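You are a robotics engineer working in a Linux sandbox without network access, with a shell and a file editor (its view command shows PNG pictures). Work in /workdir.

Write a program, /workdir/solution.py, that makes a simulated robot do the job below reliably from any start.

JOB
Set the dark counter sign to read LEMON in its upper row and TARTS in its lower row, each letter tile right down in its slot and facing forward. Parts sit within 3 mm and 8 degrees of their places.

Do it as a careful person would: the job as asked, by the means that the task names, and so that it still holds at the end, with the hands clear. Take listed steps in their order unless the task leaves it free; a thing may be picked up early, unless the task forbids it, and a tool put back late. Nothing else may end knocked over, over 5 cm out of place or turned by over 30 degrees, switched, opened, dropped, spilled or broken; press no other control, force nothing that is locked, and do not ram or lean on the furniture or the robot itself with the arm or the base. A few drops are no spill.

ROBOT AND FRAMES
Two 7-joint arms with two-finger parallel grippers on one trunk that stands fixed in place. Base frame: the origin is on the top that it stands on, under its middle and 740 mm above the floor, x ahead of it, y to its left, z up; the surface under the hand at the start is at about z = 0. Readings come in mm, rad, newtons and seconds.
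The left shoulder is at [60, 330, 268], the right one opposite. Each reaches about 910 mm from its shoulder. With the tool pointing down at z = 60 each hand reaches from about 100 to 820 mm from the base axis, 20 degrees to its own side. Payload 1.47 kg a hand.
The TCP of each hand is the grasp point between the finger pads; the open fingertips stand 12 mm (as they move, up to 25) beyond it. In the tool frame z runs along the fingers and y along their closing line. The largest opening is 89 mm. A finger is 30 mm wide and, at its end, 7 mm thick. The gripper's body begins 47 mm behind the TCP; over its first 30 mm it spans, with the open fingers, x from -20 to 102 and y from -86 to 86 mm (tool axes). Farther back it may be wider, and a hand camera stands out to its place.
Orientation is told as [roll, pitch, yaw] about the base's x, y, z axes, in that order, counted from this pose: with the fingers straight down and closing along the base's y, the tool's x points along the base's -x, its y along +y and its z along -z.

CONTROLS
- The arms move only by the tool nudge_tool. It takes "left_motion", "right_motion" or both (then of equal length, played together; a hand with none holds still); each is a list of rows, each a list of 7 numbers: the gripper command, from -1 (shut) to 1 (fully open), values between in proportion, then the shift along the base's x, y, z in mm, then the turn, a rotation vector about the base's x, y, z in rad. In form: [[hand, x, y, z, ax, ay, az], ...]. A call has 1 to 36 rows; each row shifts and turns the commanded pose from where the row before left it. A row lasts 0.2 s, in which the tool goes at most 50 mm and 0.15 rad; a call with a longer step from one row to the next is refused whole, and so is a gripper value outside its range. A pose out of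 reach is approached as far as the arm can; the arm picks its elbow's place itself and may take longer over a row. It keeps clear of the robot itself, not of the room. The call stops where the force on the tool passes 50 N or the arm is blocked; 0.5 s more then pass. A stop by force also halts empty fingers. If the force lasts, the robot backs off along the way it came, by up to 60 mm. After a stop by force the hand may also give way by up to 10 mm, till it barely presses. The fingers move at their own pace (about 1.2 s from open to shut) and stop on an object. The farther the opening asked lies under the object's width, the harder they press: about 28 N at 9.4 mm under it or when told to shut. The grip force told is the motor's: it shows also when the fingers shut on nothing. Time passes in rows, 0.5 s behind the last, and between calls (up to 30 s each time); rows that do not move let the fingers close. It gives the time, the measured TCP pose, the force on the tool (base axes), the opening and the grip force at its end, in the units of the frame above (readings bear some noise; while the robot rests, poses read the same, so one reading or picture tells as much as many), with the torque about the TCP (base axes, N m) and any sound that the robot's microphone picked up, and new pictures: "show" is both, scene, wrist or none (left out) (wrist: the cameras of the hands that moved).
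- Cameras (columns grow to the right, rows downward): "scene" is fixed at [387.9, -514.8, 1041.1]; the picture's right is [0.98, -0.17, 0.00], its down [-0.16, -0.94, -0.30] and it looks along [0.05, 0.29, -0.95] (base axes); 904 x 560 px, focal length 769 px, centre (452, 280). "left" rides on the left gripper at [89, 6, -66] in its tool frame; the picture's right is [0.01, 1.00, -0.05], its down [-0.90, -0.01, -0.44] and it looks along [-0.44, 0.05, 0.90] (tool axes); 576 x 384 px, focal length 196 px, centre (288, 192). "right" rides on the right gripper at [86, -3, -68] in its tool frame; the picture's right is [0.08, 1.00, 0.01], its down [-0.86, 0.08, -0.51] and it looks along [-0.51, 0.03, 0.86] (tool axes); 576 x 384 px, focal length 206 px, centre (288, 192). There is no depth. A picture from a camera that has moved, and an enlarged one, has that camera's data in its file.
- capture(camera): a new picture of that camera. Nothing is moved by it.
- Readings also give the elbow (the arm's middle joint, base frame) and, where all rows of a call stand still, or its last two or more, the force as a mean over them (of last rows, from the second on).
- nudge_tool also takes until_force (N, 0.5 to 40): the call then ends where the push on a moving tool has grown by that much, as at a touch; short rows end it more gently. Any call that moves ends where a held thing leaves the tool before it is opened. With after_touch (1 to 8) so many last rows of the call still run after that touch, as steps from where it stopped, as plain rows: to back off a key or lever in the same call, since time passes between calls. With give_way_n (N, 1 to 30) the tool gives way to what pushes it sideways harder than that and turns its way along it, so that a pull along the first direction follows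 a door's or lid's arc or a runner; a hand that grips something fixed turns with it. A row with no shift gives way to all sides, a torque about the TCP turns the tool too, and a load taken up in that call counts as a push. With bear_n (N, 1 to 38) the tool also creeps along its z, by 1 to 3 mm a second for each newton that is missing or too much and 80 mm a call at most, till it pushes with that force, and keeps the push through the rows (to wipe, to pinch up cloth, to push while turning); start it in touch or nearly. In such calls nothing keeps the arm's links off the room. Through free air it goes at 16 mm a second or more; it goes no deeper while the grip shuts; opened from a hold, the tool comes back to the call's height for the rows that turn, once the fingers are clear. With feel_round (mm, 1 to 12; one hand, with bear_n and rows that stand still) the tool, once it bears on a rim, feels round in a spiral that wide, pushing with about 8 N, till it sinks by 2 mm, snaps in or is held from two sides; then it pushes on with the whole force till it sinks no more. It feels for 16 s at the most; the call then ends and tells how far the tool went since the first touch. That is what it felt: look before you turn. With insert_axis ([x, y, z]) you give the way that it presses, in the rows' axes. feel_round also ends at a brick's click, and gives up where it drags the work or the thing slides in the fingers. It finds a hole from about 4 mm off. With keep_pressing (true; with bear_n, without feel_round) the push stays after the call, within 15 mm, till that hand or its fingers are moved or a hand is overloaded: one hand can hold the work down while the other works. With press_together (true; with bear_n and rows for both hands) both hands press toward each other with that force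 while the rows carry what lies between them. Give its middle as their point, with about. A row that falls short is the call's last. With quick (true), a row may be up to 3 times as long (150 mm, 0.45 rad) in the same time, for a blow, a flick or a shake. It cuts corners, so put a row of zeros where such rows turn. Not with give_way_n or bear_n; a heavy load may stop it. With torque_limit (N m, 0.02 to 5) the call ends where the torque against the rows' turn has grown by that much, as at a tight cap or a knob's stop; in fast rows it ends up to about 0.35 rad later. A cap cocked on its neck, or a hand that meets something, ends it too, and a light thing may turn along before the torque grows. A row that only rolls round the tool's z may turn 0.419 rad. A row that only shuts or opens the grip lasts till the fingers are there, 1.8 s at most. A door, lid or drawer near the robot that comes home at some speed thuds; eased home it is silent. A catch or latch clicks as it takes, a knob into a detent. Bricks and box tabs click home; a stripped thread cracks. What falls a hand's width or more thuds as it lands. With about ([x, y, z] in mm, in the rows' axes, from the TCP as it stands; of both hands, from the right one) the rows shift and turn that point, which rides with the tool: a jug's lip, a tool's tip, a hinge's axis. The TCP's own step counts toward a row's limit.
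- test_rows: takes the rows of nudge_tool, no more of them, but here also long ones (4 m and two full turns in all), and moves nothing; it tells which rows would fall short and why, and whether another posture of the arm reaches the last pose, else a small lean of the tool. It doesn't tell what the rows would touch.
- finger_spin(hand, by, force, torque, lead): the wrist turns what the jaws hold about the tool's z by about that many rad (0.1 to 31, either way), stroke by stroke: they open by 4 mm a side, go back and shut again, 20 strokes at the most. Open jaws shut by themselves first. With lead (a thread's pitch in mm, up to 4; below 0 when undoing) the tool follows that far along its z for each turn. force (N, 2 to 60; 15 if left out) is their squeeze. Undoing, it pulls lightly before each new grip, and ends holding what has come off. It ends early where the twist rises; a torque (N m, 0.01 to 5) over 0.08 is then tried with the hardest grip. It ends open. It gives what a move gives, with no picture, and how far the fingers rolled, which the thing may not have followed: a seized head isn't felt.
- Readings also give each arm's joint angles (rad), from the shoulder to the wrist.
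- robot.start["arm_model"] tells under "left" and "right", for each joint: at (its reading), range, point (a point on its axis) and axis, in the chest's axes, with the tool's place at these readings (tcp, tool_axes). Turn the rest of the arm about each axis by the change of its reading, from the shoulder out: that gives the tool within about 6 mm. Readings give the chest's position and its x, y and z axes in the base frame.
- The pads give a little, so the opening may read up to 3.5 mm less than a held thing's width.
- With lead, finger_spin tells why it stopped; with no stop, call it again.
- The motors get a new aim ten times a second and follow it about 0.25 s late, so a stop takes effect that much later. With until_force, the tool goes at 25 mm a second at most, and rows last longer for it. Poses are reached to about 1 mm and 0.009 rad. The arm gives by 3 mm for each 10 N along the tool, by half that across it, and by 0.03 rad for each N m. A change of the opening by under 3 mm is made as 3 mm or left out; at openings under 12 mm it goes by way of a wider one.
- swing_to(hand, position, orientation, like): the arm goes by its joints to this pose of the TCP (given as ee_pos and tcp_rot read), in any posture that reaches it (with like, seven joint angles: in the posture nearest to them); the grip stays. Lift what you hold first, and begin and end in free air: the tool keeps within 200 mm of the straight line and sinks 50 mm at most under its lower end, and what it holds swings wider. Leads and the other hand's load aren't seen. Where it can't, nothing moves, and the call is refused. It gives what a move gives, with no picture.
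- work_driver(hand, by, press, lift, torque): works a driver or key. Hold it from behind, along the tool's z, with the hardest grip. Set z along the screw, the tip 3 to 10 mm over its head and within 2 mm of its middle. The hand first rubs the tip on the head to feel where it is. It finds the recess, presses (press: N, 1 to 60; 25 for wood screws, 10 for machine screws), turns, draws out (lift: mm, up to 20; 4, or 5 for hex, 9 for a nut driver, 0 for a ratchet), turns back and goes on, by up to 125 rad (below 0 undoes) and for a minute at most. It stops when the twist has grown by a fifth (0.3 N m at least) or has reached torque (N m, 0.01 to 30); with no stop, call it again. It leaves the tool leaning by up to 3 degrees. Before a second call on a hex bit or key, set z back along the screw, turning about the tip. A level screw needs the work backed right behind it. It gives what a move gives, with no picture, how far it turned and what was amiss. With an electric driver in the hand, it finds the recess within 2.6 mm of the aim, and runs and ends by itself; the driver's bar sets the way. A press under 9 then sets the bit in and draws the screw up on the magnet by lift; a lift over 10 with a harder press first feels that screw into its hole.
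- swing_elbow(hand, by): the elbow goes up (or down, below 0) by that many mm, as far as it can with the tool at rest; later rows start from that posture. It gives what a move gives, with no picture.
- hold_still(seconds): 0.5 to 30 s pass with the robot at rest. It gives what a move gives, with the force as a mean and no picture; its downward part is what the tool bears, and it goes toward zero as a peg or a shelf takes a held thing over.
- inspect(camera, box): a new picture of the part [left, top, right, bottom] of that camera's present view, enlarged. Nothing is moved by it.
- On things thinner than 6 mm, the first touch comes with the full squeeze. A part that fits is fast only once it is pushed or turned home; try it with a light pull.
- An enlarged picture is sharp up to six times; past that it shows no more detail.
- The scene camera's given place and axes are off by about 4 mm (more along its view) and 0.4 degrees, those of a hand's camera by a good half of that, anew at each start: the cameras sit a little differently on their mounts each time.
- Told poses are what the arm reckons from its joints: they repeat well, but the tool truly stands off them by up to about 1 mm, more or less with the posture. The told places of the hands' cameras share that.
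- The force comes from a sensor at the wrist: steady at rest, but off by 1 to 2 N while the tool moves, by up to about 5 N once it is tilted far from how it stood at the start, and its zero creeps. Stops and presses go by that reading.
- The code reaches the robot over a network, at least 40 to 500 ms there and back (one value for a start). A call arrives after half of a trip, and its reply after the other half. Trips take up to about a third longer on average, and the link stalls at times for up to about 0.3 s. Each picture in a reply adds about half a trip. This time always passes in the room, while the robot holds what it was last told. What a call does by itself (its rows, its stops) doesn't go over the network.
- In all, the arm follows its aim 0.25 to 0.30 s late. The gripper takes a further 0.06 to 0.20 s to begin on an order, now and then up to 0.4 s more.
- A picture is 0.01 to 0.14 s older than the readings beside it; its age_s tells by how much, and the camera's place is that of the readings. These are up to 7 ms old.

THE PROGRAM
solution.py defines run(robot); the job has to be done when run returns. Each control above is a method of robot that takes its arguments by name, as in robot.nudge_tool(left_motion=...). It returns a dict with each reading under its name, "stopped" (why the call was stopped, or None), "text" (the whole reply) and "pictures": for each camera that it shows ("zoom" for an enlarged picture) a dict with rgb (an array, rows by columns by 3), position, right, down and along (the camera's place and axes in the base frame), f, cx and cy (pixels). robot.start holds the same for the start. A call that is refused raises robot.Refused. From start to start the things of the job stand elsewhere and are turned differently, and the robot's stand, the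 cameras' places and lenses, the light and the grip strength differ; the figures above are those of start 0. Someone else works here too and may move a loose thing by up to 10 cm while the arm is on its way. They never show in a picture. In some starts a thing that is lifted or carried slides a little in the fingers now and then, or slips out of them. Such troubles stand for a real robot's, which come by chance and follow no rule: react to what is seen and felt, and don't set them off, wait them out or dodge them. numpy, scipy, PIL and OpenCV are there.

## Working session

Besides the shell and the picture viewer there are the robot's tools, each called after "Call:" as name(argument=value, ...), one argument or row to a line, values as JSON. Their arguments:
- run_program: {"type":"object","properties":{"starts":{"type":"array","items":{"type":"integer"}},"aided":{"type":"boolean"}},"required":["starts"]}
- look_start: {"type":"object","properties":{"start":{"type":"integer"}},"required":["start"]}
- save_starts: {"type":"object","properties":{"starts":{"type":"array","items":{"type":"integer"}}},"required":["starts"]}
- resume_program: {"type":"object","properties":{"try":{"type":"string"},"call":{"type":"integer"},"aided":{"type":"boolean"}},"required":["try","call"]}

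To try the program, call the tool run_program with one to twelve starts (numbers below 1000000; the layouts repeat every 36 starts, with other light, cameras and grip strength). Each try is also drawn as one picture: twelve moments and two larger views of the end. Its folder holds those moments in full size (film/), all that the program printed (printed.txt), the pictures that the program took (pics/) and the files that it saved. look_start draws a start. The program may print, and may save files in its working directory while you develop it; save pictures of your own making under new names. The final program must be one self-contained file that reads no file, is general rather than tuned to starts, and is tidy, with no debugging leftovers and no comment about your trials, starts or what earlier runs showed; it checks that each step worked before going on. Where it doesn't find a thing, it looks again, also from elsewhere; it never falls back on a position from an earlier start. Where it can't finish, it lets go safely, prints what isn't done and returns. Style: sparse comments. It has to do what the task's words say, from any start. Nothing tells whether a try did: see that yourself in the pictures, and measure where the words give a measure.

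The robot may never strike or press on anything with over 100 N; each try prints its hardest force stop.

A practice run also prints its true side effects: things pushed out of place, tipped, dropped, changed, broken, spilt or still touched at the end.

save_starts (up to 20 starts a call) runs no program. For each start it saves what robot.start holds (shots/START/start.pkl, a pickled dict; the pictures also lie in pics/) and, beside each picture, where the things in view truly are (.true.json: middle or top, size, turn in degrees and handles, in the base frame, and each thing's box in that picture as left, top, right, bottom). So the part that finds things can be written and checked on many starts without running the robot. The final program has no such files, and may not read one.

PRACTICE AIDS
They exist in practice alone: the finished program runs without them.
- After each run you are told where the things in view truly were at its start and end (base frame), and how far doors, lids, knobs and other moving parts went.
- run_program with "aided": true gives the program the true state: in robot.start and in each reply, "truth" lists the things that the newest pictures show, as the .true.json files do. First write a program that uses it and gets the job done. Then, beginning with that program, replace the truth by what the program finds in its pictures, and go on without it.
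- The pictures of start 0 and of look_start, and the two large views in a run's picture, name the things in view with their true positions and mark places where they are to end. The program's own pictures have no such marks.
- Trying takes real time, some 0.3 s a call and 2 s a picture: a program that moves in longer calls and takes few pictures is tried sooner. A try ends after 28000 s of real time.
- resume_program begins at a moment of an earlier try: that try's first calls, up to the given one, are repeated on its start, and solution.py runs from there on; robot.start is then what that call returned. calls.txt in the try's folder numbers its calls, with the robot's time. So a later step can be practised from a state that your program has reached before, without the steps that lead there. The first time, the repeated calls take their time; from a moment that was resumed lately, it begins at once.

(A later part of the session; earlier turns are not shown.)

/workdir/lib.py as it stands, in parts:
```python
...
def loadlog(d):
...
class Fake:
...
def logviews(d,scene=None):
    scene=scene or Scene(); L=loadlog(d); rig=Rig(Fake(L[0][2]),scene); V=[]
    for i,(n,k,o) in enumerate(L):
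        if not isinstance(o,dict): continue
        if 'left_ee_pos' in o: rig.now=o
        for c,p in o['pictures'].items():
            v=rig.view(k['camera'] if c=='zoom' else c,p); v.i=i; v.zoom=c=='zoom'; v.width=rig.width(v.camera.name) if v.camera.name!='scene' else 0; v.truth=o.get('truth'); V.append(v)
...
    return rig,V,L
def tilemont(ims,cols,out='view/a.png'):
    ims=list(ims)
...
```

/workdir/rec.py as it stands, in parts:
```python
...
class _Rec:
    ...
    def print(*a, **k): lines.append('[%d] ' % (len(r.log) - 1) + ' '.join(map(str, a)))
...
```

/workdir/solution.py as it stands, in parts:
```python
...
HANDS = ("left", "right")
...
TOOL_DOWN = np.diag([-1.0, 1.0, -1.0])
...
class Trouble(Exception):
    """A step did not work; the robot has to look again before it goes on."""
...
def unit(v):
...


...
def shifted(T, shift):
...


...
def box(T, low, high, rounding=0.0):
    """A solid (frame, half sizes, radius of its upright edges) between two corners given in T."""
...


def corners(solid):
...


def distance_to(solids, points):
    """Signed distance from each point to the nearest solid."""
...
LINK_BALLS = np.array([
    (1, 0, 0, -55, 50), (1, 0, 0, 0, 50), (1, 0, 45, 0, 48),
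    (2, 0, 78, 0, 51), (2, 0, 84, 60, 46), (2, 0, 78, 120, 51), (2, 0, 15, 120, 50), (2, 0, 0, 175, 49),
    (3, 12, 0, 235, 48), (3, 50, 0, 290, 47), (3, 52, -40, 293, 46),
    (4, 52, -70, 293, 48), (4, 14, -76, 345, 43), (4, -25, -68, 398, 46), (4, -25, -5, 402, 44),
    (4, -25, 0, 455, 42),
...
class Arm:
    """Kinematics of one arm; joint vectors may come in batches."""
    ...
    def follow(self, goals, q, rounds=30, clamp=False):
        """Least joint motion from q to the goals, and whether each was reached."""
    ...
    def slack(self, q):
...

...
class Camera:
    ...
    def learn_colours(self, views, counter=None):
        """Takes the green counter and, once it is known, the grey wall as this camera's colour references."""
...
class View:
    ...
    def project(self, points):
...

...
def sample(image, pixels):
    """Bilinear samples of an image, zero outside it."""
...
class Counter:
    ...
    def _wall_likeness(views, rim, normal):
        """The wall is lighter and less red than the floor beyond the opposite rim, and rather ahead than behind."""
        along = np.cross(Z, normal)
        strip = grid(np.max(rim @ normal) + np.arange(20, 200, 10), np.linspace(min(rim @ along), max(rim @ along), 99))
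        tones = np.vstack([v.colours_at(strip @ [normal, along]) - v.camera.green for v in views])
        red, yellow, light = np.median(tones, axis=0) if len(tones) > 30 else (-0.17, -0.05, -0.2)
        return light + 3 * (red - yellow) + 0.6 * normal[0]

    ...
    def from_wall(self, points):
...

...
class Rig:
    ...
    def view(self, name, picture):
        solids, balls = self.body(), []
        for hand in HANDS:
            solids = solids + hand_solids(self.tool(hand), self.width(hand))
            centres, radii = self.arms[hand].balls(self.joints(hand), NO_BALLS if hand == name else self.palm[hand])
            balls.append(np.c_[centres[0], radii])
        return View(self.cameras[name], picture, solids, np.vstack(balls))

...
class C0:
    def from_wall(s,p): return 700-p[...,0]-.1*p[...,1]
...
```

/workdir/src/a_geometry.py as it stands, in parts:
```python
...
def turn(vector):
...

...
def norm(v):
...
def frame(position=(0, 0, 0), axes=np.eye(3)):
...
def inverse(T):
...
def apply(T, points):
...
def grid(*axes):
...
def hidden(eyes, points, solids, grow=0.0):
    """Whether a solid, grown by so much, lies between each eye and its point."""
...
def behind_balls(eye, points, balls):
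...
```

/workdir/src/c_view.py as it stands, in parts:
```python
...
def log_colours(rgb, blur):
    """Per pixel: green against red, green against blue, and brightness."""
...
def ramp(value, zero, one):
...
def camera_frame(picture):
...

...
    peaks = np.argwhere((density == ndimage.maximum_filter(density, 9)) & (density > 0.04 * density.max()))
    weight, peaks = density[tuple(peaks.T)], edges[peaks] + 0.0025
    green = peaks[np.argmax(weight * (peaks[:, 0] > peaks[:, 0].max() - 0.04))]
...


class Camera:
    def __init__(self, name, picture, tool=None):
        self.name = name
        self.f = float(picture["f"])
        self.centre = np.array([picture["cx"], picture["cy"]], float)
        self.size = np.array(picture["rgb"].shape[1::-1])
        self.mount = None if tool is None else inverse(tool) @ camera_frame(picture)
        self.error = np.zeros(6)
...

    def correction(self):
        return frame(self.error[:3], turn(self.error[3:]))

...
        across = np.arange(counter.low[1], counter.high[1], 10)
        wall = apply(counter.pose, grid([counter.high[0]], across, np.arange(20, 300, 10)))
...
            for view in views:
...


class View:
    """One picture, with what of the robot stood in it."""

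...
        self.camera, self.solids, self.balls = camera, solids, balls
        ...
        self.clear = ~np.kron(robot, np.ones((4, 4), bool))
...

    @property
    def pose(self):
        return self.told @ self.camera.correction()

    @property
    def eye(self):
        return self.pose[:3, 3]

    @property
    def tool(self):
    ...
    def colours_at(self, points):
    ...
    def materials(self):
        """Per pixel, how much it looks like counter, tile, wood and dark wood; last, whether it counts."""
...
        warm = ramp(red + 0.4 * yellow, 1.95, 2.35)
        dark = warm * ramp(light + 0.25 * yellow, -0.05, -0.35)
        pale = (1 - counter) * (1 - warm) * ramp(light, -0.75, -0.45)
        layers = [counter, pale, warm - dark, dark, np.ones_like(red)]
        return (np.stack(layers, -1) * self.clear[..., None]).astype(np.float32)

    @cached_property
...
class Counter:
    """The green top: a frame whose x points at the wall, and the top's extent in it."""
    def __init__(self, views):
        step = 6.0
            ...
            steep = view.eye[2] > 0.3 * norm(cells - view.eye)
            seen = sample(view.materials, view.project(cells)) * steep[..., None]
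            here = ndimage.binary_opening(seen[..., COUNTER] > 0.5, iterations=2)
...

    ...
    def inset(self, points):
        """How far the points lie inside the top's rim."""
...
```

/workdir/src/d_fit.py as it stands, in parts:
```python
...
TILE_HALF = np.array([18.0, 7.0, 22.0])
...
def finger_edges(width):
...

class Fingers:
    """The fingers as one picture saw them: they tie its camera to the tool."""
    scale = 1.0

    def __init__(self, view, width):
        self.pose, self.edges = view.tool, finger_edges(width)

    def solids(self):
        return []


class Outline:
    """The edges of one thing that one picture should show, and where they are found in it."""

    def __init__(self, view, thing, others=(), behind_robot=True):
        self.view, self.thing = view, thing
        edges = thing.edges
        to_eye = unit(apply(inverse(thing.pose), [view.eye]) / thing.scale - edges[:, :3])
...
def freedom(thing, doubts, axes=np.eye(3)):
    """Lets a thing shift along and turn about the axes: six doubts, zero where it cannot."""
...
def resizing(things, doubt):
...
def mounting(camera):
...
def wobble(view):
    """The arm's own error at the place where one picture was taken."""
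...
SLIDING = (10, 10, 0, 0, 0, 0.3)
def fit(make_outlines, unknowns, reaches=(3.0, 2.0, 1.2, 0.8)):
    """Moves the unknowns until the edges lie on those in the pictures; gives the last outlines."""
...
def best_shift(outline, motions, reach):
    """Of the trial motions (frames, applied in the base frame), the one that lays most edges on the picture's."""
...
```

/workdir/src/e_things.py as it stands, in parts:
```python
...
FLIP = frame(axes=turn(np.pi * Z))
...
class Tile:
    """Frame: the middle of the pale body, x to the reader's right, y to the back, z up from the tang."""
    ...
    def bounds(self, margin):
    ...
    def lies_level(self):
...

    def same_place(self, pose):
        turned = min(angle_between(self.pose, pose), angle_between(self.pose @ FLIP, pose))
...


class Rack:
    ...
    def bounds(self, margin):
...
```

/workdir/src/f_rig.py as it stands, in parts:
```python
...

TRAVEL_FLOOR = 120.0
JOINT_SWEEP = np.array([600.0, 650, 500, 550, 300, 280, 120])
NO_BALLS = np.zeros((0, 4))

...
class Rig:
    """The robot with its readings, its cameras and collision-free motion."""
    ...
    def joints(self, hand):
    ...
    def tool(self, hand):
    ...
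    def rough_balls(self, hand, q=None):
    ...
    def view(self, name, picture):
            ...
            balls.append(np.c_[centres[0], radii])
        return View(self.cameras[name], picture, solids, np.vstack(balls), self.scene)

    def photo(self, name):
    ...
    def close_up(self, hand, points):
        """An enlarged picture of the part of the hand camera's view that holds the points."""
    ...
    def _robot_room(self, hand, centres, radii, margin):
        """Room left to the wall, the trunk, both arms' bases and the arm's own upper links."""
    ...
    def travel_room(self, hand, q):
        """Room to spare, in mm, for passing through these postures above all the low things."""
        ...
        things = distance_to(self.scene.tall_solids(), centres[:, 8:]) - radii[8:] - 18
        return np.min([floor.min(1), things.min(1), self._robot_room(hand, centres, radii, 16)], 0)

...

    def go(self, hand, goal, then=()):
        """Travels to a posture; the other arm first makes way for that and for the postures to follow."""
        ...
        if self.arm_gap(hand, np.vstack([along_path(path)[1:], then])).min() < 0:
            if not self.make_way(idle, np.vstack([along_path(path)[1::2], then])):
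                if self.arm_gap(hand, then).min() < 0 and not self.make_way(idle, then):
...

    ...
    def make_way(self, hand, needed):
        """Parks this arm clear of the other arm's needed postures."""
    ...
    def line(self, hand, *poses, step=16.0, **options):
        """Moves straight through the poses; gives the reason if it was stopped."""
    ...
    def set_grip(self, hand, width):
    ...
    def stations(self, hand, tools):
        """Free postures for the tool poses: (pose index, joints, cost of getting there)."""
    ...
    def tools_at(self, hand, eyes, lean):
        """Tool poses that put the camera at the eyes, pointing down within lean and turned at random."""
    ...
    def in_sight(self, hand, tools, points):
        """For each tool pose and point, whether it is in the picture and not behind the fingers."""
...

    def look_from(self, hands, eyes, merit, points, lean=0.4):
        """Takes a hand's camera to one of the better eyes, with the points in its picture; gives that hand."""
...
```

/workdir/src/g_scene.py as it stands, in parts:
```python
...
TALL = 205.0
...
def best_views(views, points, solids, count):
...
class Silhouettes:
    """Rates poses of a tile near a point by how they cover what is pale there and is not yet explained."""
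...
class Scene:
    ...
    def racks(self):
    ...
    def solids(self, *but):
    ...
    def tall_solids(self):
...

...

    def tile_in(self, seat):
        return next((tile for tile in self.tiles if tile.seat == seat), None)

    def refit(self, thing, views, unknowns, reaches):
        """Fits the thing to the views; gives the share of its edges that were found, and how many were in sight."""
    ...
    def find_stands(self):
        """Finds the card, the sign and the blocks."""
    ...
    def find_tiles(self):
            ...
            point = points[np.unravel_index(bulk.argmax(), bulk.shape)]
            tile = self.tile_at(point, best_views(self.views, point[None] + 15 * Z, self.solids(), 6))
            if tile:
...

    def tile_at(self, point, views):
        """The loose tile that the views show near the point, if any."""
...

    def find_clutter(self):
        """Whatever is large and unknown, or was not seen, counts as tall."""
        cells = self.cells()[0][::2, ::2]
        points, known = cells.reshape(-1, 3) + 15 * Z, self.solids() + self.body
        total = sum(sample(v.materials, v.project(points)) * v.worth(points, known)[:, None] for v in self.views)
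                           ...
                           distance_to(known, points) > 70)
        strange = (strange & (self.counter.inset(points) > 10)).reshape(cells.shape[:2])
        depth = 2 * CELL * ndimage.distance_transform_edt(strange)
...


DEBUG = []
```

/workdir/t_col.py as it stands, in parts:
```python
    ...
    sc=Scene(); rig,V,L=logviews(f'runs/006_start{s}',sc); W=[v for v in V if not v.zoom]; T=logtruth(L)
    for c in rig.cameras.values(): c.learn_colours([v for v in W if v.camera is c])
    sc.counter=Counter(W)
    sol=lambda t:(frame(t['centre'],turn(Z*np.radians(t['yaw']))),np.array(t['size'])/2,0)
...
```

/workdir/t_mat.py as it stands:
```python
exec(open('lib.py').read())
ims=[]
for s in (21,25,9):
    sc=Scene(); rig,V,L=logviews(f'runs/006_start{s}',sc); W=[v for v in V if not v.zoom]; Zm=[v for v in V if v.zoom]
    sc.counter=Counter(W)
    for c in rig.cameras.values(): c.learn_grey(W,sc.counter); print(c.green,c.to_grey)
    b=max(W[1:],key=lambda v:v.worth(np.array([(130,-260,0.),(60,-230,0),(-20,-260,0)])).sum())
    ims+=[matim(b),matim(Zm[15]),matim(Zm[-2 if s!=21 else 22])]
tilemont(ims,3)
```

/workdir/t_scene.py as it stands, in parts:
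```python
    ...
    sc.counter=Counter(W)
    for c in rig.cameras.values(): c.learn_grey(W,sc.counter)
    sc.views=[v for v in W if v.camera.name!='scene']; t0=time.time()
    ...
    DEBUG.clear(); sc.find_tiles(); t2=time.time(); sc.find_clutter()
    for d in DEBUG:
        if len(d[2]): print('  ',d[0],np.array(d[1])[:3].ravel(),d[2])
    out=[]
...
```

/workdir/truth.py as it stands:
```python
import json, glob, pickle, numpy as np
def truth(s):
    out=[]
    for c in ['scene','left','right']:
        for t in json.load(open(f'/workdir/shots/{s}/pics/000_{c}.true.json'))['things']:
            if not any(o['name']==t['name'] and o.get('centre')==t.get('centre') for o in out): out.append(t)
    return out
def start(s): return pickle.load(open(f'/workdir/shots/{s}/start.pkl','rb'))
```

```bash
cd /workdir && python - <<'E'
s=open('src/c_view.py').read()
a=s.index("class Camera:"); b=s.index("    @property\n    def pose")
s=s[:a]+'''def greenest(colours):
    """The greenest of the frequent colours."""
    colours = colours[colours[:, 2] > np.median(colours[:, 2]) - 0.6]
    edges = np.arange(-2, 2, 0.005)
    density = ndimage.gaussian_filter(np.histogram2d(colours[:, 0], colours[:, 1], (edges, edges))[0], 2.0)
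    peaks = np.argwhere((density == ndimage.maximum_filter(density, 9)) & (density > 0.04 * density.max()))
    weight, peaks = density[tuple(peaks.T)], edges[peaks] + 0.0025
    green = peaks[np.argmax(weight * (peaks[:, 0] > peaks[:, 0].max() - 0.04))]
    return np.median(colours[norm(colours[:, :2] - green) < 0.035], axis=0)


class Camera:
    def __init__(self, name, picture, tool=None):
        self.name = name
        self.f = float(picture["f"])
        self.centre = np.array([picture["cx"], picture["cy"]], float)
        self.size = np.array(picture["rgb"].shape[1::-1])
        self.mount = None if tool is None else inverse(tool) @ camera_frame(picture)
        self.error = np.zeros(6)
        self.green, self.to_grey = None, np.array([-0.11, -0.07])

    def correction(self):
        return frame(self.error[:3], turn(self.error[3:]))

    def learn_grey(self, views, counter):
        """Takes the step from the green counter to the grey wall as this camera's measure of colour."""
        across = np.arange(counter.low[1], counter.high[1], 10)
        wall = apply(counter.pose, grid([counter.high[0]], across, np.arange(20, 300, 10)))
        steps = np.vstack([v.colours_at(wall) - v.green for v in views if v.camera is self])
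        steps = steps[steps[:, 0] < -0.05]
        if len(steps) > 100:
            self.to_grey = np.clip(np.median(steps[:, :2], axis=0), -0.2, (-0.09, 0))


class View:
    """One picture, with what of the robot stood in it."""

    def __init__(self, camera, picture, solids, balls, scene):
        self.camera, self.solids, self.balls = camera, solids, balls
        self.rgb = np.asarray(picture["rgb"])
        self.told = camera_frame(picture)
        self.f = float(picture["f"])
        self.centre = np.array([picture["cx"], picture["cy"]], float) - 0.5
        self.colours = log_colours(self.rgb, 0.8)
        width, height = camera.size
        rays = self.rays(grid(np.arange(1.5, height, 4), np.arange(1.5, width, 4))[:, ::-1])
        ends = self.eye + rays * np.minimum(self.eye[2] / np.maximum(-rays[:, 2:], 1e-3), 3000)
        robot = hidden(self.eye, ends, solids, 2) | behind_balls(self.eye, ends, balls + (0, 0, 0, 9))
        robot = ndimage.binary_dilation(robot.reshape(height // 4, -1))
        self.clear = ~np.kron(robot, np.ones((4, 4), bool))
        bare = self.colours[1::4, 1::4][~robot & scene.bare(self.eye, ends).reshape(robot.shape)]
        if camera.green is None or len(bare) > 500:
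            green = greenest(bare if len(bare) else self.colours.reshape(-1, 3))
            if camera.green is None or self.f < 1.01 * camera.f or norm((green - camera.green)[:2]) < 0.08:
                camera.green = green
        self.green = camera.green

'''+s[b:]
s=s.replace('''        return self.camera.materials(self)
''','''        """Per pixel, how much it looks like counter, tile, wood and dark wood; last, whether it counts."""
        tones, to_grey = self.colours - self.green, self.camera.to_grey
        red, yellow, light = tones[..., 0] / to_grey[0], (to_grey[1] - tones[..., 1]) / to_grey[0], tones[..., 2]
        counter = ramp(red, 0.6, 0.38) * ramp(light, -1.3, -1.0)
        warm = ramp(red + 0.4 * yellow, 1.95, 2.35)
        dark = warm * ramp(light + 0.25 * yellow, -0.05, -0.35)
        pale = (1 - counter) * (1 - warm) * ramp(light, -0.75, -0.45)
        layers = [counter, pale, warm - dark, dark, np.ones_like(red)]
        return (np.stack(layers, -1) * self.clear[..., None]).astype(np.float32)
''')
s=s.replace("view.camera.materials(view)","view.materials").replace("- v.camera.green for","- v.green for")
s=s.replace('''            self.to_grey = np.clip(np.median(steps[:, :2], axis=0), -0.2, (-0.09, 0))
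''','''            self.to_grey = np.clip(np.median(steps[:, :2], axis=0), -0.2, (-0.09, 0))
            for view in views:
                vars(view).pop("materials", None)
''')
open('src/c_view.py','w').write(s)
s=open('src/f_rig.py').read()
s=s.replace("solids, np.vstack(balls))","solids, np.vstack(balls), self.scene)")
open('src/f_rig.py','w').write(s)
s=open('src/g_scene.py').read()
s=s.replace('''    def tile_in(self''','''    def bare(self, eye, points):
        """Whether nothing but the counter should be seen at these points of its plane."""
        if self.counter is None:
            return np.ones(len(points), bool)
        return (self.counter.inset(points) > 15) & ~hidden(eye, points, self.solids(), 8)

    def tile_in(self''')
open('src/g_scene.py','w').write(s)
for f in ('t_scene.py','t_mat.py'):
    s=open(f).read()
    s=s.replace("    for c in rig.cameras.values(): c.learn_colours([v for v in W if v.camera is c])\n","").replace("c.learn_colours([v for v in W if v.camera is c],sc.counter)","c.learn_grey(W,sc.counter)").replace("c.grey","c.to_grey")
    s=s.replace("    for d in DEBUG: print","    for d in DEBUG:\n        if len(d[2]): print")
    open(f,'w').write(s)
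s=open('lib.py').read()
s=s.replace("L=loadlog(d); rig","scene=scene or Scene(); L=loadlog(d); rig").replace("    return rig,V,L\n","        if i==0 and scene.counter is None: scene.counter=Counter(V)\n    return rig,V,L\n")
open('lib.py','w').write(s)
E
cat t_wall.py; python t_scene.py | grep -v "^letter\|^counter"
```

```text
from lib import *
import sys,time
LL=[];_f=Counter._wall_likeness
def g(*a): LL.append(_f(*a)); return LL[-1]
Counter._wall_likeness=staticmethod(g)
for s in list(range(36))+[36,40,45,57,72,81]:
    d=start(s); t0=time.time()
    arms={h:Arm(d['arm_model'][h],d['chest position']) for h in HANDS}
    tools={h:arms[h].pose(np.array(d[h+'_joint angles'])) for h in HANDS}
    solids=trunk_solids()+sum([arms[h].base+hand_solids(tools[h],89) for h in HANDS],[])
    balls=np.vstack([np.c_[c[0],r] for c,r in [arms[h].balls(d[h+'_joint angles'],np.zeros((0,4))) for h in HANDS]])
    views=[]
    for n,p in d['pictures'].items():
        c=Camera(n,p,tools.get(n)); v=View(c,p,solids,balls); c.learn_colours([v]); views.append(v)
    C=Counter(views)
    for v in views: v.camera.learn_colours([v],C)
    print(s,'%.1f'%np.degrees(np.arctan2(C.pose[1,0],C.pose[0,0])),int(C.high[0]),(C.high-C.low).astype(int),np.array(sorted(LL[-2:])),end=' | ')
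sign card [0.02 0.51] 0.3 1.085 325.0 1.22 [0.42 0.52 0.79 0.37 0.51 0.8 ]
   [691.43 374.57  30.  ] [7113.      0.74 5627.      0.59 3703.      0.39] [1.56 1.05]
   [  31.2  -108.22   36.  ] [5534.      0.71 5312.      0.68 4488.      0.58] [1.62 1.21 0.95]
   [193.26  69.71  18.  ] [5853.      0.72 4157.      0.51 3591.      0.29] [1.58 0.96]
   [97.49 56.58 48.  ] [4715.      0.49 4241.      0.5  2458.      0.25] [1.39 1.43]
14 ['r 1.0', 'p 0.9', 'a 1.2', 'u 1.4', 'o 0.2', 'c 0.4', 'n 0.8', 'h 1.1', 'm 0.7', 'e 1.4', 'l* 0.6', 't* 0.7', 's* 0.9', 't* 2.3'] [([1022.0, 120.0], 73), ([984.0, 105.0], 70), ([565.0, -159.0], 62)] time 4.7 8.7
sign card [-0.94  1.02] 0.5 1.021 303.0 1.29 [0.51 0.49 0.67 0.48 0.66 0.67]
   [538.99 -48.51  16.  ] [9935.      0.8  6165.      0.7  4501.      0.51] [1.72]
   [ 544.02 -116.79   34.  ] [5872.      0.68 5000.      0.68 4743.      0.55] [1.6  1.6  1.04]
   [753.21 -93.9   34.  ] [7716.      0.75 5240.      0.51 2652.      0.26] [1.66]
   [212.7   -2.23  40.  ] [6204.      0.69 5357.      0.69 4840.      0.54] [1.64 1.64 1.  ]
   [ 50.27 128.98  46.  ] [3120.      0.3  2793.      0.37 1710.      0.18] [1.16 1.07]
14 ['a 1.8', 'p 1.9', 'o 2.1', 'u 1.2', 'r 2.7', 'c 3.1', 'm 2.7', 'h 2.4', 'e 2.7', 't* 1.2', 's* 2.0', 't* 1.1', 'n* 1.1', 'l* 1.8'] [([-90.0, 395.0], 63), ([-295.0, -68.0], 62)] time 4.8 11.2
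sign card [2.57 0.29] -0.2 1.042 305.0 1.11 [0.53 0.57 0.7  0.54 0.51 0.62]
   [ 470.55 -385.72   27.  ] [5668.      0.7  4936.      0.61 3514.      0.46] [1.64 1.17]
   [ 90.55 196.92   9.  ] [10740.       0.85  5883.       0.71  4437.       0.53] [1.71]
   [247.21 -21.85  33.  ] [6046.      0.63 5204.      0.64 4125.      0.43] [1.55 1.55]
   [ 403.37 -317.03   27.  ] [5142.      0.65 4443.      0.65 4270.      0.54] [1.61 1.6  0.99]
   [ 345.77 -191.45   33.  ] [5383.      0.68 4608.      0.67 4154.      0.52] [1.56 1.58 1.05]
14 ['m 0.9', 'p 0.9', 'e 1.6', 'u 1.6', 'a 1.5', 'c 1.5', 'o 1.5', 'h 1.6', 'r 0.9', 't* 0.9', 'l* 1.1', 'n* 0.3', 't* 0.6', 's* 1.1'] [([130.0, 583.0], 78), ([148.0, 544.0], 66)] time 4.4 9.8
```

```bash
cd /workdir && python - <<'E'
s=open('src/g_scene.py').read()
s=s.replace("cells.reshape(-1, 3) + 15 * Z","cells.reshape(-1, 3) + 0.5 * Z").replace("(self.counter.inset(points) > 10)).reshape","(self.counter.inset(points) > 25)).reshape")
a=s.index("    def tile_at("); b=s.index("    def find_clutter")
s=s[:a]+'''    def tile_at(self, point, close_ups=()):
        """The loose tile that the pictures show near the point, if any."""
        views = best_views(self.views, point[None] + 15 * Z, self.solids(), 6 - len(close_ups)) + list(close_ups)
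        if len(views) < 2:
            return None
        guesses = Silhouettes(views, point, self).guesses(self.random)
        rated = []
        for gain, share, pose in guesses:
            tile = Tile(pose, self.scale)
            if share > 0.2 and gain > 0.6 * guesses[0][0]:
                match, _ = self.refit(tile, close_ups or views, [tile.freedom()], (4, 3, 2, 1.2))
                if match + share > 0.95 and distance_to(self.solids(), tile.bounds(-4)).min() > 0:
                    rated.append((match + 0.5 * gain / guesses[0][0], tile))
        DEBUG.append((point, [(round(g), round(s, 2)) for g, s, _ in guesses], np.round([r[0] for r in rated], 2)))
        return max(rated, key=lambda r: r[0])[1] if rated else None

'''+s[b:]
s=s.replace("self.tile_at(point, best_views(self.views, point[None] + 15 * Z, self.solids(), 6))","self.tile_at(point)")
open('src/g_scene.py','w').write(s)

s=open('src/e_things.py').read()
s=s.replace('''    def same_place''','''    def freedom(self):
        return freedom(self, SLIDING if self.lies_level() else (5, 5, 5, 0.2, 0.2, 0.2))

    def face(self, side, across, up, standoff=0.0):
        """Points on the front (side -1) or the back (side 1), row by row as a reader sees them."""
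        spots = grid(up, across)
        points = np.c_[-side * spots[:, 1], np.full(len(spots), side * (TILE_HALF[1] + standoff)), spots[:, 0]]
        return apply(self.pose, self.scale * points)

    def same_place''')
s+='''

GLYPHS = {}


def face_ink(view, tile, side):
    """How dark each square millimetre of the tile's face is against the rest of it."""
    points = tile.face(side, np.arange(-13.75, 14, 0.5), np.arange(17.75, -18, -0.5))
    light = np.exp(sample(view.colours[..., 2], view.project(points))).reshape(36, 2, 28, 2).mean((1, 3))
    return 1 - light / np.percentile(light, 85, axis=1, keepdims=True)


def read_face(view, tile, side):
    """The letter on this face, "" if it is blank, or None if that is unclear."""
    ink = face_ink(view, tile, side)
    dark = np.mean(ink[4:-4, 4:-4] > 0.25)
    FACES.append((tile, ink, unit(view.eye - tile.pose[:3, 3]) @ tile.pose[:3, 1] * side, tile.pose))
    if dark < 0.02:
        return ""
    return "?"


FACES = []
'''
open('src/e_things.py','w').write(s)

s=open('src/f_rig.py').read()
a=s.index("    def look_from(")
s=s[:a]+'''    def seek_view(self, hands, eyes, points, gain):
        """Takes a camera to an eye with a high gain(eyes, which points they see); gives that hand and that gain."""
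        scene = self.scene
        eyes = eyes[(scene.counter.from_wall(eyes) > 50) & (distance_to(self.body + scene.tall_solids(), eyes) > 70)]
        clear = ~hidden(eyes[:, None], points, self.body + scene.solids())
        promise = gain(eyes, clear)
        for attempt in range(4):
            options = []
            for hand in hands:
                chance = promise ** (4 - attempt) * ramp(norm(eyes - self.arms[hand].shoulder), 900, 700)
                if chance.sum() > 0:
                    pick = self.random.choice(len(eyes), 600, p=chance / chance.sum())
                    tools = self.tools_at(hand, eyes[pick], 0.35 + 0.15 * attempt)
                    gains = gain(eyes[pick], clear[pick] & self.in_sight(hand, tools, points))
                    top = np.argsort(-gains)[:250]
                    index, q, cost = self.stations(hand, tools[top])
                    options += [(g / (1 + 0.1 * c), g, hand, p) for g, c, p in zip(gains[top][index], cost, q) if g > 0]
            for _, gained, hand, q in sorted(options, key=lambda o: -o[0])[:2]:
                try:
                    self.go(hand, q)
                    return hand, gained
                except Trouble as trouble:
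                    print(f"Trying another viewpoint: {trouble}")
        return None, 0.0

    def eyes_over(self, points, spread, low, high, count=1200):
        eyes = points[self.random.integers(len(points), size=count)] + self.random.uniform(-spread, spread, (count, 3))
        return np.c_[eyes[:, :2], self.random.uniform(low, high, count)]

    def trace(self, hand, q, tools):
        """Joints (n, steps, 7) of straight moves through the tool poses (n, steps), and whether they can be made."""
        arm, passed, possible = self.arms[hand], [], True
        for k in range(tools.shape[1]):
            before, (q, reached) = q, arm.follow(tools[:, k], q, rounds=12)
            possible = possible & reached & (arm.slack(q) > 0.05) & (np.abs(q - before).max(-1) < 0.6)
            passed.append(q)
        return np.stack(passed, 1), possible

    def rise(self, hand, height):
        """Brings all of the hand above the height: straight up if the arm can, else by a swing."""
        centres, radii = self.rough_balls(hand)
        lack = height - np.min(centres[0, len(LINK_BALLS):, 2] - radii[len(LINK_BALLS):])
        if lack <= 0:
            return
        tools = shifted(self.aim[hand], np.outer(np.linspace(0, lack, 6), Z))
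        q, possible = self.trace(hand, self.joints(hand), tools[None])
        room = self.travel_room(hand, q[0])
        if possible[0] and room.min() > min(room[0], 0) - 5 and not self.line(hand, tools[-1], step=30):
            return
        eyes = self.eyes_over(tools[:, :3, 3], 250, height + 130, height + 160, 200)
        _, q, cost = self.stations(hand, self.tools_at(hand, eyes, 0.2))
        if len(q):
            self.go(hand, q[cost.argmin()])
'''
s=s.replace('''        return np.min([floor.min(1), things.min(1), self._robot_room(hand, centres, radii, 16)], 0)''','''        lean = 200 * (np.atleast_2d(q)[:, 1] - SWING_LEAN)
        return np.min([floor.min(1), things.min(1), lean, self._robot_room(hand, centres, radii, 16)], 0)''')
s=s.replace("TRAVEL_FLOOR = 120.0\n","TRAVEL_FLOOR = 120.0\nSWING_LEAN = -0.8  # with the upper arm farther back, a swing may end in another posture\n")
open('src/f_rig.py','w').write(s)
E
cat > src/h_look.py <<'E'


# ---------------------------------------------------------------- looking

NARROW = 22.0
SIGHT_WAYS = unit(np.array([(0, 0, 1), (0.7, 0, 1), (-0.7, 0, 1), (0, 0.7, 1), (0, -0.7, 1.0)]))


class Scout:
    """Moves the hands' cameras about and keeps the scene up to date."""

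    def __init__(self, rig, scene):
        self.rig, self.scene = rig, scene
        self.room_views = [rig.view(name, picture) for name, picture in rig.robot.start["pictures"].items()]
        scene.counter = Counter(self.room_views)

    def learn_room(self, views):
        self.room_views += views
        for camera in self.rig.cameras.values():
            camera.learn_grey(self.room_views, self.scene.counter)
        self.scene.counter = Counter(self.room_views)

    def look_round(self):
        """Turns each hand on the spot, to be sure of the wall before the arms travel."""
        rig, views = self.rig, []
        for hand in HANDS:
            try:
                rig.rise(hand, TALL + 35)
                rig.set_grip(hand, NARROW)
                way = -np.copysign(1.45, rig.joints(hand)[6])
                for _ in range(2):
                    rig.go(hand, rig.joints(hand) + way * np.eye(7)[6], alone=True)
                    views.append(rig.photo(hand))
            except Trouble as trouble:
                print(f"The {hand} hand cannot look round: {trouble}")
        self.learn_room(views)

    def sweep(self, views):
        """Adds wide pictures until each spot within reach was seen from several sides."""
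        rig, scene = self.rig, self.scene
        spots = grid(np.arange(-300, 1000, 45), np.arange(-1100, 1100, 45), [20])
        spots = spots[(scene.counter.inset(spots) > 40) & (norm(spots) < 900) & (distance_to(rig.body, spots) > 15)]

        def quality(eyes, seen):
            rays = eyes[:, None] - spots
            return ramp(unit(rays) @ SIGHT_WAYS.T, 0.75, 0.95) * (seen * np.minimum(1, 450 / norm(rays)) ** 2)[..., None]

        def gain(eyes, seen):
            return np.mean(np.exp(-have.sum(1)) - np.exp(-np.maximum(have, quality(eyes, seen)).sum(2)), 1)

        for _ in range(14):
            have = quality(np.array([v.eye for v in views]), np.array([v.worth(spots) > 0 for v in views])).max(0)
            hand, gained = rig.seek_view(HANDS, rig.eyes_over(spots, 60, 320, 400, 500), spots, gain)
            if hand is None:
                break
            views.append(rig.photo(hand))
            if gained < 0.018:
                break
        return views

    def survey(self):
        """Maps the counter afresh; tiles that have not moved keep their letters."""
        rig, scene = self.rig, self.scene
        for hand in HANDS:
            rig.rise(hand, TALL + 20)
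        known, scene.tiles, scene.blocks, scene.sign, scene.card = scene.tiles, [], [], None, None
        scene.clutter = [box(frame(), (-2000, -2000, -20), (2000, 2000, TALL))]
        if scene.measured:
            scene.views = self.sweep([rig.photo(hand) for hand in HANDS])
        else:
            scene.views = self.sweep([v for v in self.room_views if v.camera.name in HANDS])
            self.learn_room([v for v in scene.views if v not in self.room_views])
        scene.find_stands()
        if scene.sign and not scene.measured:
            self.calibrate()
            scene.find_stands()
        if scene.sign is None:
            raise Trouble("the sign is not to be seen")
        scene.find_tiles()
        scene.find_clutter()
        for tile, old in itertools.product(scene.tiles, known):
            if old.same_place(tile.pose):
                tile.pose, tile.letter, tile.back_known = old.pose, old.letter, old.back_known

    def view_sign(self, hands, way):
        """A close-up of the sign from about that direction, or None."""
        rig, sign = self.rig, self.scene.sign
        points = sign.bounds(1)[1::2]

        def gain(eyes, seen):
            rays = eyes - sign.pose[:3, 3]
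            return np.exp(5 * (unit(rays) @ unit(way) - 1)) * np.minimum(1, 380 / norm(rays)) * seen.mean(1) ** 3

        hand, _ = rig.seek_view(hands, rig.eyes_over(points, 300, 300, 400), points, gain)
        return rig.close_up(hand, sign.bounds(15)) if hand else None

    def calibrate(self):
        """Measures the hand cameras' mounts, the counter's height and the set's size on the sign and the fingers."""
        rig, scene, sign = self.rig, self.scene, self.scene.sign
        views, fingers = [], []
        for hand, first in zip(HANDS, (0.5, -0.5)):
            for heading, width in zip(first + np.array([0, 2.1, 4.2]), (80, 50, NARROW)):
                views.append(self.view_sign([hand], np.array([np.cos(heading), np.sin(heading), 1.9])))
                rig.set_grip(hand, width)
                tips = apply(rig.tool(hand), grid((-5, 25), (-width / 2 - 22, width / 2 + 22), (-15, 30)))
                fingers.append(Fingers(rig.close_up(hand, tips), rig.width(hand)))
        views = [view for view in views if view]
        for pair in fingers[2::3]:
            pair.align_camera()
        unknowns = [freedom(sign, (10, 10, 5, 0, 0, 0.2)), resizing([sign], 0.04),
                    *(mounting(rig.cameras[hand]) for hand in HANDS), *map(wobble, views)]

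        def finger_outlines():
            return [Outline(pair.view, pair, behind_robot=False) for pair in fingers]

        fit(finger_outlines, unknowns, (2, 1.5, 1))
        outlines = fit(lambda: [Outline(v, sign, scene.solids(sign)) for v in views] + finger_outlines(), unknowns,
                       (6, 5, 4, 3, 2, 1.2, 0.8, 0.8))
        matches = [o.match() for o in outlines if o.thing is sign]
        print("calibrated", np.round([o.match() for o in outlines], 2), sign.pose[:3, 3].round(1), round(sign.scale * 242, 1))
        if len(matches) < 3 or np.percentile(matches, 25) < 0.6:
            for hand in HANDS:
                rig.cameras[hand].error = np.zeros(6)
            self.room_views = [v for v in self.room_views if v.camera.name not in HANDS] + list(map(rig.photo, HANDS))
            raise Trouble("the pictures of the sign do not agree")
        scene.level, scene.scale, scene.measured = sign.pose[2, 3], sign.scale, True

    def legibility(self, faces, eyes, seen):
        """For each eye and face (tile, side), how well it could be read; seen holds the faces' corners."""
        rays = eyes[:, None] - np.array([tile.pose[:3, 3] for tile, _ in faces])
        slant = np.sum(unit(rays) * [side * tile.pose[:3, 1] for tile, side in faces], -1)
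        return ramp(slant, 0.17, 0.45) * ramp(norm(rays), 650, 400) * seen.reshape(len(eyes), len(faces), -1).all(2)

    def read_tiles(self, enough):
        """Reads faces until enough() holds or no unread face can be seen."""
        rig, scene = self.rig, self.scene
        for _ in range(25):
            faces = [(tile, side) for tile in scene.tiles if not tile.letter and tile.looks < 5
                     for side in ((-1,) if tile.back_known else (-1, 1)) if side * tile.pose[2, 1] > -0.5]
            if enough() or not faces:
                return
            points = np.vstack([tile.face(side, (-11, 11), (-15, 15), 1.0) for tile, side in faces])
            hand, _ = rig.seek_view(HANDS, rig.eyes_over(points, 260, 230, 380), points,
                                    lambda eyes, seen: np.sum(self.legibility(faces, eyes, seen) ** 2, 1))
            if hand is None:
                return
            eye = (rig.tool(hand) @ rig.cameras[hand].mount)[:3, 3]
            seen = rig.in_sight(hand, rig.tool(hand), points) & ~hidden(eye, points, rig.body + scene.solids())
            legible = self.legibility(faces, eye[None], seen)[0]
            for (tile, side), worth in zip(faces, legible):
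                if worth > 0.6 * legible.max():
                    self.read_tile(tile, rig.close_up(hand, tile.bounds(14)))

    def read_tile(self, tile, view):
        scene = self.scene
        tile.looks += 1
        tile.views = tile.views[-2:] + [view]
        match, count = self.fit_tile(tile)
        if match < 0.8 and count > 25 and not (tile.seat and match > 0.5):
            scene.tiles.remove(tile)
            rival = scene.tile_at(tile.pose[:3, 3], tile.views)
            better = self.fit_tile(rival)[0] if rival else 0
            print("rival", tile.pose[:3, 3].round(), round(match, 2), round(better, 2), count)
            if better > match + 0.05:
                tile.pose, tile.seat, tile.back_known, match = rival.pose, None, False, better
            if match > 0.45 or len(tile.views) < 2:
                scene.tiles.append(tile)
        side = int(np.sign((view.eye - tile.pose[:3, 3]) @ tile.pose[:3, 1]))
        face = tile.face(side, (-10, 0, 10), (-13, 0, 13), 1.0)
        if match < 0.5 or np.any(view.worth(face, scene.solids(tile)) == 0):
            return
        letter = read_face(view, tile, side)
        if letter is not None:
            if (side > 0) == bool(letter):
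                tile.pose = tile.pose @ FLIP
            tile.letter, tile.back_known = letter or None, True

    def fit_tile(self, tile):
        unknowns = [tile.freedom()] + [wobble(view) for view in tile.views[:-1]]
        return self.scene.refit(tile, tile.views, unknowns, (4, 3, 2, 1.2, 0.8))
E
python - <<'E'
s=open('/workdir/src/d_fit.py').read()
a=s.index("class Fingers:"); b=s.index("class Outline")
s=s[:a]+s[b:]+'''

class Fingers:
    """The fingers as one picture saw them: they tie its camera to the tool."""
    scale = 1.0

    def __init__(self, view, width):
        self.view, self.pose, self.edges = view, view.tool, finger_edges(width)

    def solids(self):
        return []

    def align_camera(self):
        axes, steps = self.view.pose[:3, :3], np.linspace(-9, 9, 37)
        motion = best_shift(Outline(self.view, self, behind_robot=False), frame(grid(steps, steps, [0]) @ axes.T), 14)
        self.view.camera.error[:3] -= motion[:3, 3] @ axes
'''
open('/workdir/src/d_fit.py','w').write(s)
s=open('/workdir/src/f_rig.py').read()
s=s.replace("def go(self, hand, goal, then=()):","def go(self, hand, goal, then=(), alone=False):")
s=s.replace('''            if not self.make_way(idle, np.vstack''','''            if alone:
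                raise Trouble("the other arm is too near")
            if not self.make_way(idle, np.vstack''')
open('/workdir/src/f_rig.py','w').write(s)
E
cat > exp/read.py <<'E'
def run(robot):
    import pickle
    scene=Scene(); rig=Rig(robot,scene); scout=Scout(rig,scene)
    scout.look_round(); scout.survey(); print('surveyed',len(scene.tiles),rig.now['time_s'])
    scout.read_tiles(lambda:False)
    print('read',''.join(t.letter or '-' for t in scene.tiles),rig.now['time_s'])
    pickle.dump(dict(faces=[f[1:] for f in FACES],tiles=[(t.pose,t.letter,t.seat and (scene.racks().index(t.seat.rack),*t.seat[1:])) for t in scene.tiles],racks=[r.pose for r in scene.racks()],card=scene.card and (scene.card.pose,scene.card.scale),clutter=scene.clutter,level=scene.level,scale=scene.scale,counter=vars(scene.counter),errors={h:rig.cameras[h].error for h in HANDS},grey={h:c.to_grey for h,c in rig.cameras.items()}),open('scene.pkl','wb'))
E
cat > t_wall.py <<'E'
exec(open('lib.py').read())
LL=[];_f=Counter._wall_likeness
def g(*a): LL.append(_f(*a)); return LL[-1]
Counter._wall_likeness=staticmethod(g)
for s in list(range(36))+[36,40,45,57,72,81]:
    sc=Scene(); rig=Rig(Fake(start(s)),sc); Scout(rig,sc); C=sc.counter
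    print(s,'%.0f'%np.degrees(np.arctan2(C.pose[1,0],C.pose[0,0])),int(C.high[0]),*(C.high-C.low).astype(int),'%.1f'%abs(LL[-1]-LL[-2]),end=' | ')
E
python t_wall.py; cat src/*.py exp/read.py rec.py > solution.py
```

```text
0 46 607 863 1350 1.6 | 1 6 805 857 1344 1.5 | 2 34 554 852 1325 1.7 | 3 9 758 818 1343 1.7 | 4 85 456 847 1321 1.0 | 5 32 575 851 1330 1.2 | 6 30 630 856 1196 1.1 | 7 42 610 856 1147 1.5 | 8 42 618 849 1144 1.5 | 9 47 599 849 1304 1.2 | 10 40 605 851 1322 1.5 | 11 55 537 854 1148 1.5 | 12 49 602 859 1355 1.6 | 13 -14 772 851 1226 1.7 | 14 -14 762 818 1330 1.6 | 15 87 466 860 1339 0.6 | 16 33 630 850 1314 1.7 | 17 -9 667 860 1334 2.0 | 18 10 727 841 1347 1.7 | 19 -49 526 846 1206 1.4 | 20 10 584 855 1270 1.9 | 21 -58 558 854 1324 1.1 | 22 8 708 856 1336 1.8 | 23 30 677 855 1330 1.4 | 24 47 590 848 1327 1.3 | 25 88 469 864 1354 0.9 | 26 -9 642 743 1310 1.9 | 27 34 589 795 1128 1.8 | 28 14 590 843 1329 1.4 | 29 -77 456 852 1340 1.0 | 30 44 610 844 1329 1.7 | 31 36 568 837 1205 1.1 | 32 42 525 854 1343 1.4 | 33 12 611 856 1335 1.6 | 34 -1 692 853 1475 2.2 | 35 42 584 853 1319 1.2 | 36 45 610 854 1230 1.7 | 40 84 454 839 1303 0.9 | 45 47 595 847 1310 1.4 | 57 -57 560 854 1298 1.3 | 72 45 607 867 1337 1.2 | 81 47 590 841 1295 1.4 | 
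```

```bash
cd /workdir && python - <<'E'
s=open('src/h_look.py').read()
s=s.replace('''    def look_round(self):''','''    def forget(self):
        """Lifts both hands above anything that may stand on the counter, and takes all of it as unknown."""
        scene = self.scene
        for hand in HANDS:
            self.rig.rise(hand, TALL + 24)
        scene.tiles, scene.blocks, scene.sign, scene.card = [], [], None, None
        scene.clutter = [box(frame(), (-2000, -2000, -500), (2000, 2000, TALL))]

    def look_round(self):''')
s=s.replace('''        rig, views = self.rig, []
''','''        rig, views = self.rig, []
        self.forget()
''').replace("                rig.rise(hand, TALL + 35)\n","")
s=s.replace('''        rig, scene = self.rig, self.scene
        for hand in HANDS:
            rig.rise(hand, TALL + 20)
        known, scene.tiles, scene.blocks, scene.sign, scene.card = scene.tiles, [], [], None, None
        scene.clutter = [box(frame(), (-2000, -2000, -20), (2000, 2000, TALL))]
''','''        rig, scene, known = self.rig, self.scene, self.scene.tiles
        self.forget()
''')
open('src/h_look.py','w').write(s)
E
cat src/*.py exp/read.py rec.py > solution.py
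cat > dry.py <<'E'
# dry run of the survey against a kinematic stand-in that replays the nearest recorded picture
exec(open('lib.py').read())
import sys,time
L=loadlog(sys.argv[1])
class Dry(Fake):
    def __init__(s):
        s.start=L[0][2]; s.now=dict(s.start); s.arms={h:Arm(s.start['arm_model'][h],s.start['chest position']) for h in HANDS}
        s.w={h:[o['pictures'][h] for n,k,o in L if n=='capture' and k['camera']==h] for h in HANDS}; s.z={h:[o['pictures']['zoom'] for n,k,o in L if n=='inspect' and k['camera']==h] for h in HANDS}
    def set(s,h,q):
        T=s.arms[h].pose(q); s.now={**s.now,'stopped':None,h+'_joint angles':list(q),h+'_ee_pos':T[:3,3],h+'_tcp_rot':Rotation.from_matrix(T[:3,:3]@TOOL_DOWN).as_euler('xyz')}; return s.now
    def swing_to(s,hand,like,**k): return s.set(hand,np.array(like))
    def nudge_tool(s,**k):
        h='left' if 'left_motion' in k else 'right'; q=np.array(s.now[h+'_joint angles'])
        for r in k[h+'_motion']:
            T=s.arms[h].pose(q); q=s.arms[h].follow(frame(T[:3,3]+r[1:4],turn(r[4:])@T[:3,:3]),q)[0][0]
        s.now[h+'_width']=89*(r[0]+1)/2; return s.set(h,q)
    def capture(s,camera): s.w[camera].append(s.w[camera].pop(0)); return {'pictures':{camera:s.w[camera][-1]}}
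    def inspect(s,camera,box): s.z[camera].append(s.z[camera].pop(0)); return {'pictures':{'zoom':s.z[camera][-1]}}
scene=Scene(); rig=Rig(Dry(),scene); scout=Scout(rig,scene); t=time.time()
scout.look_round()
try: scout.survey()
except Trouble as e: print(e); scene.measured=True; scout.survey()
print(len(scene.views),len(scene.tiles),time.time()-t); n=[0]
def en(): n[0]+=1; return n[0]>2
scout.read_tiles(en); print(time.time()-t)
E
python dry.py runs/006_start25
```

```text
calibrated [1.   0.97 1.   0.44 1.   0.36 0.33 0.58] [354.2  12.2  -0.1] 223.9
20 14 46.63849949836731
48.90165042877197
```

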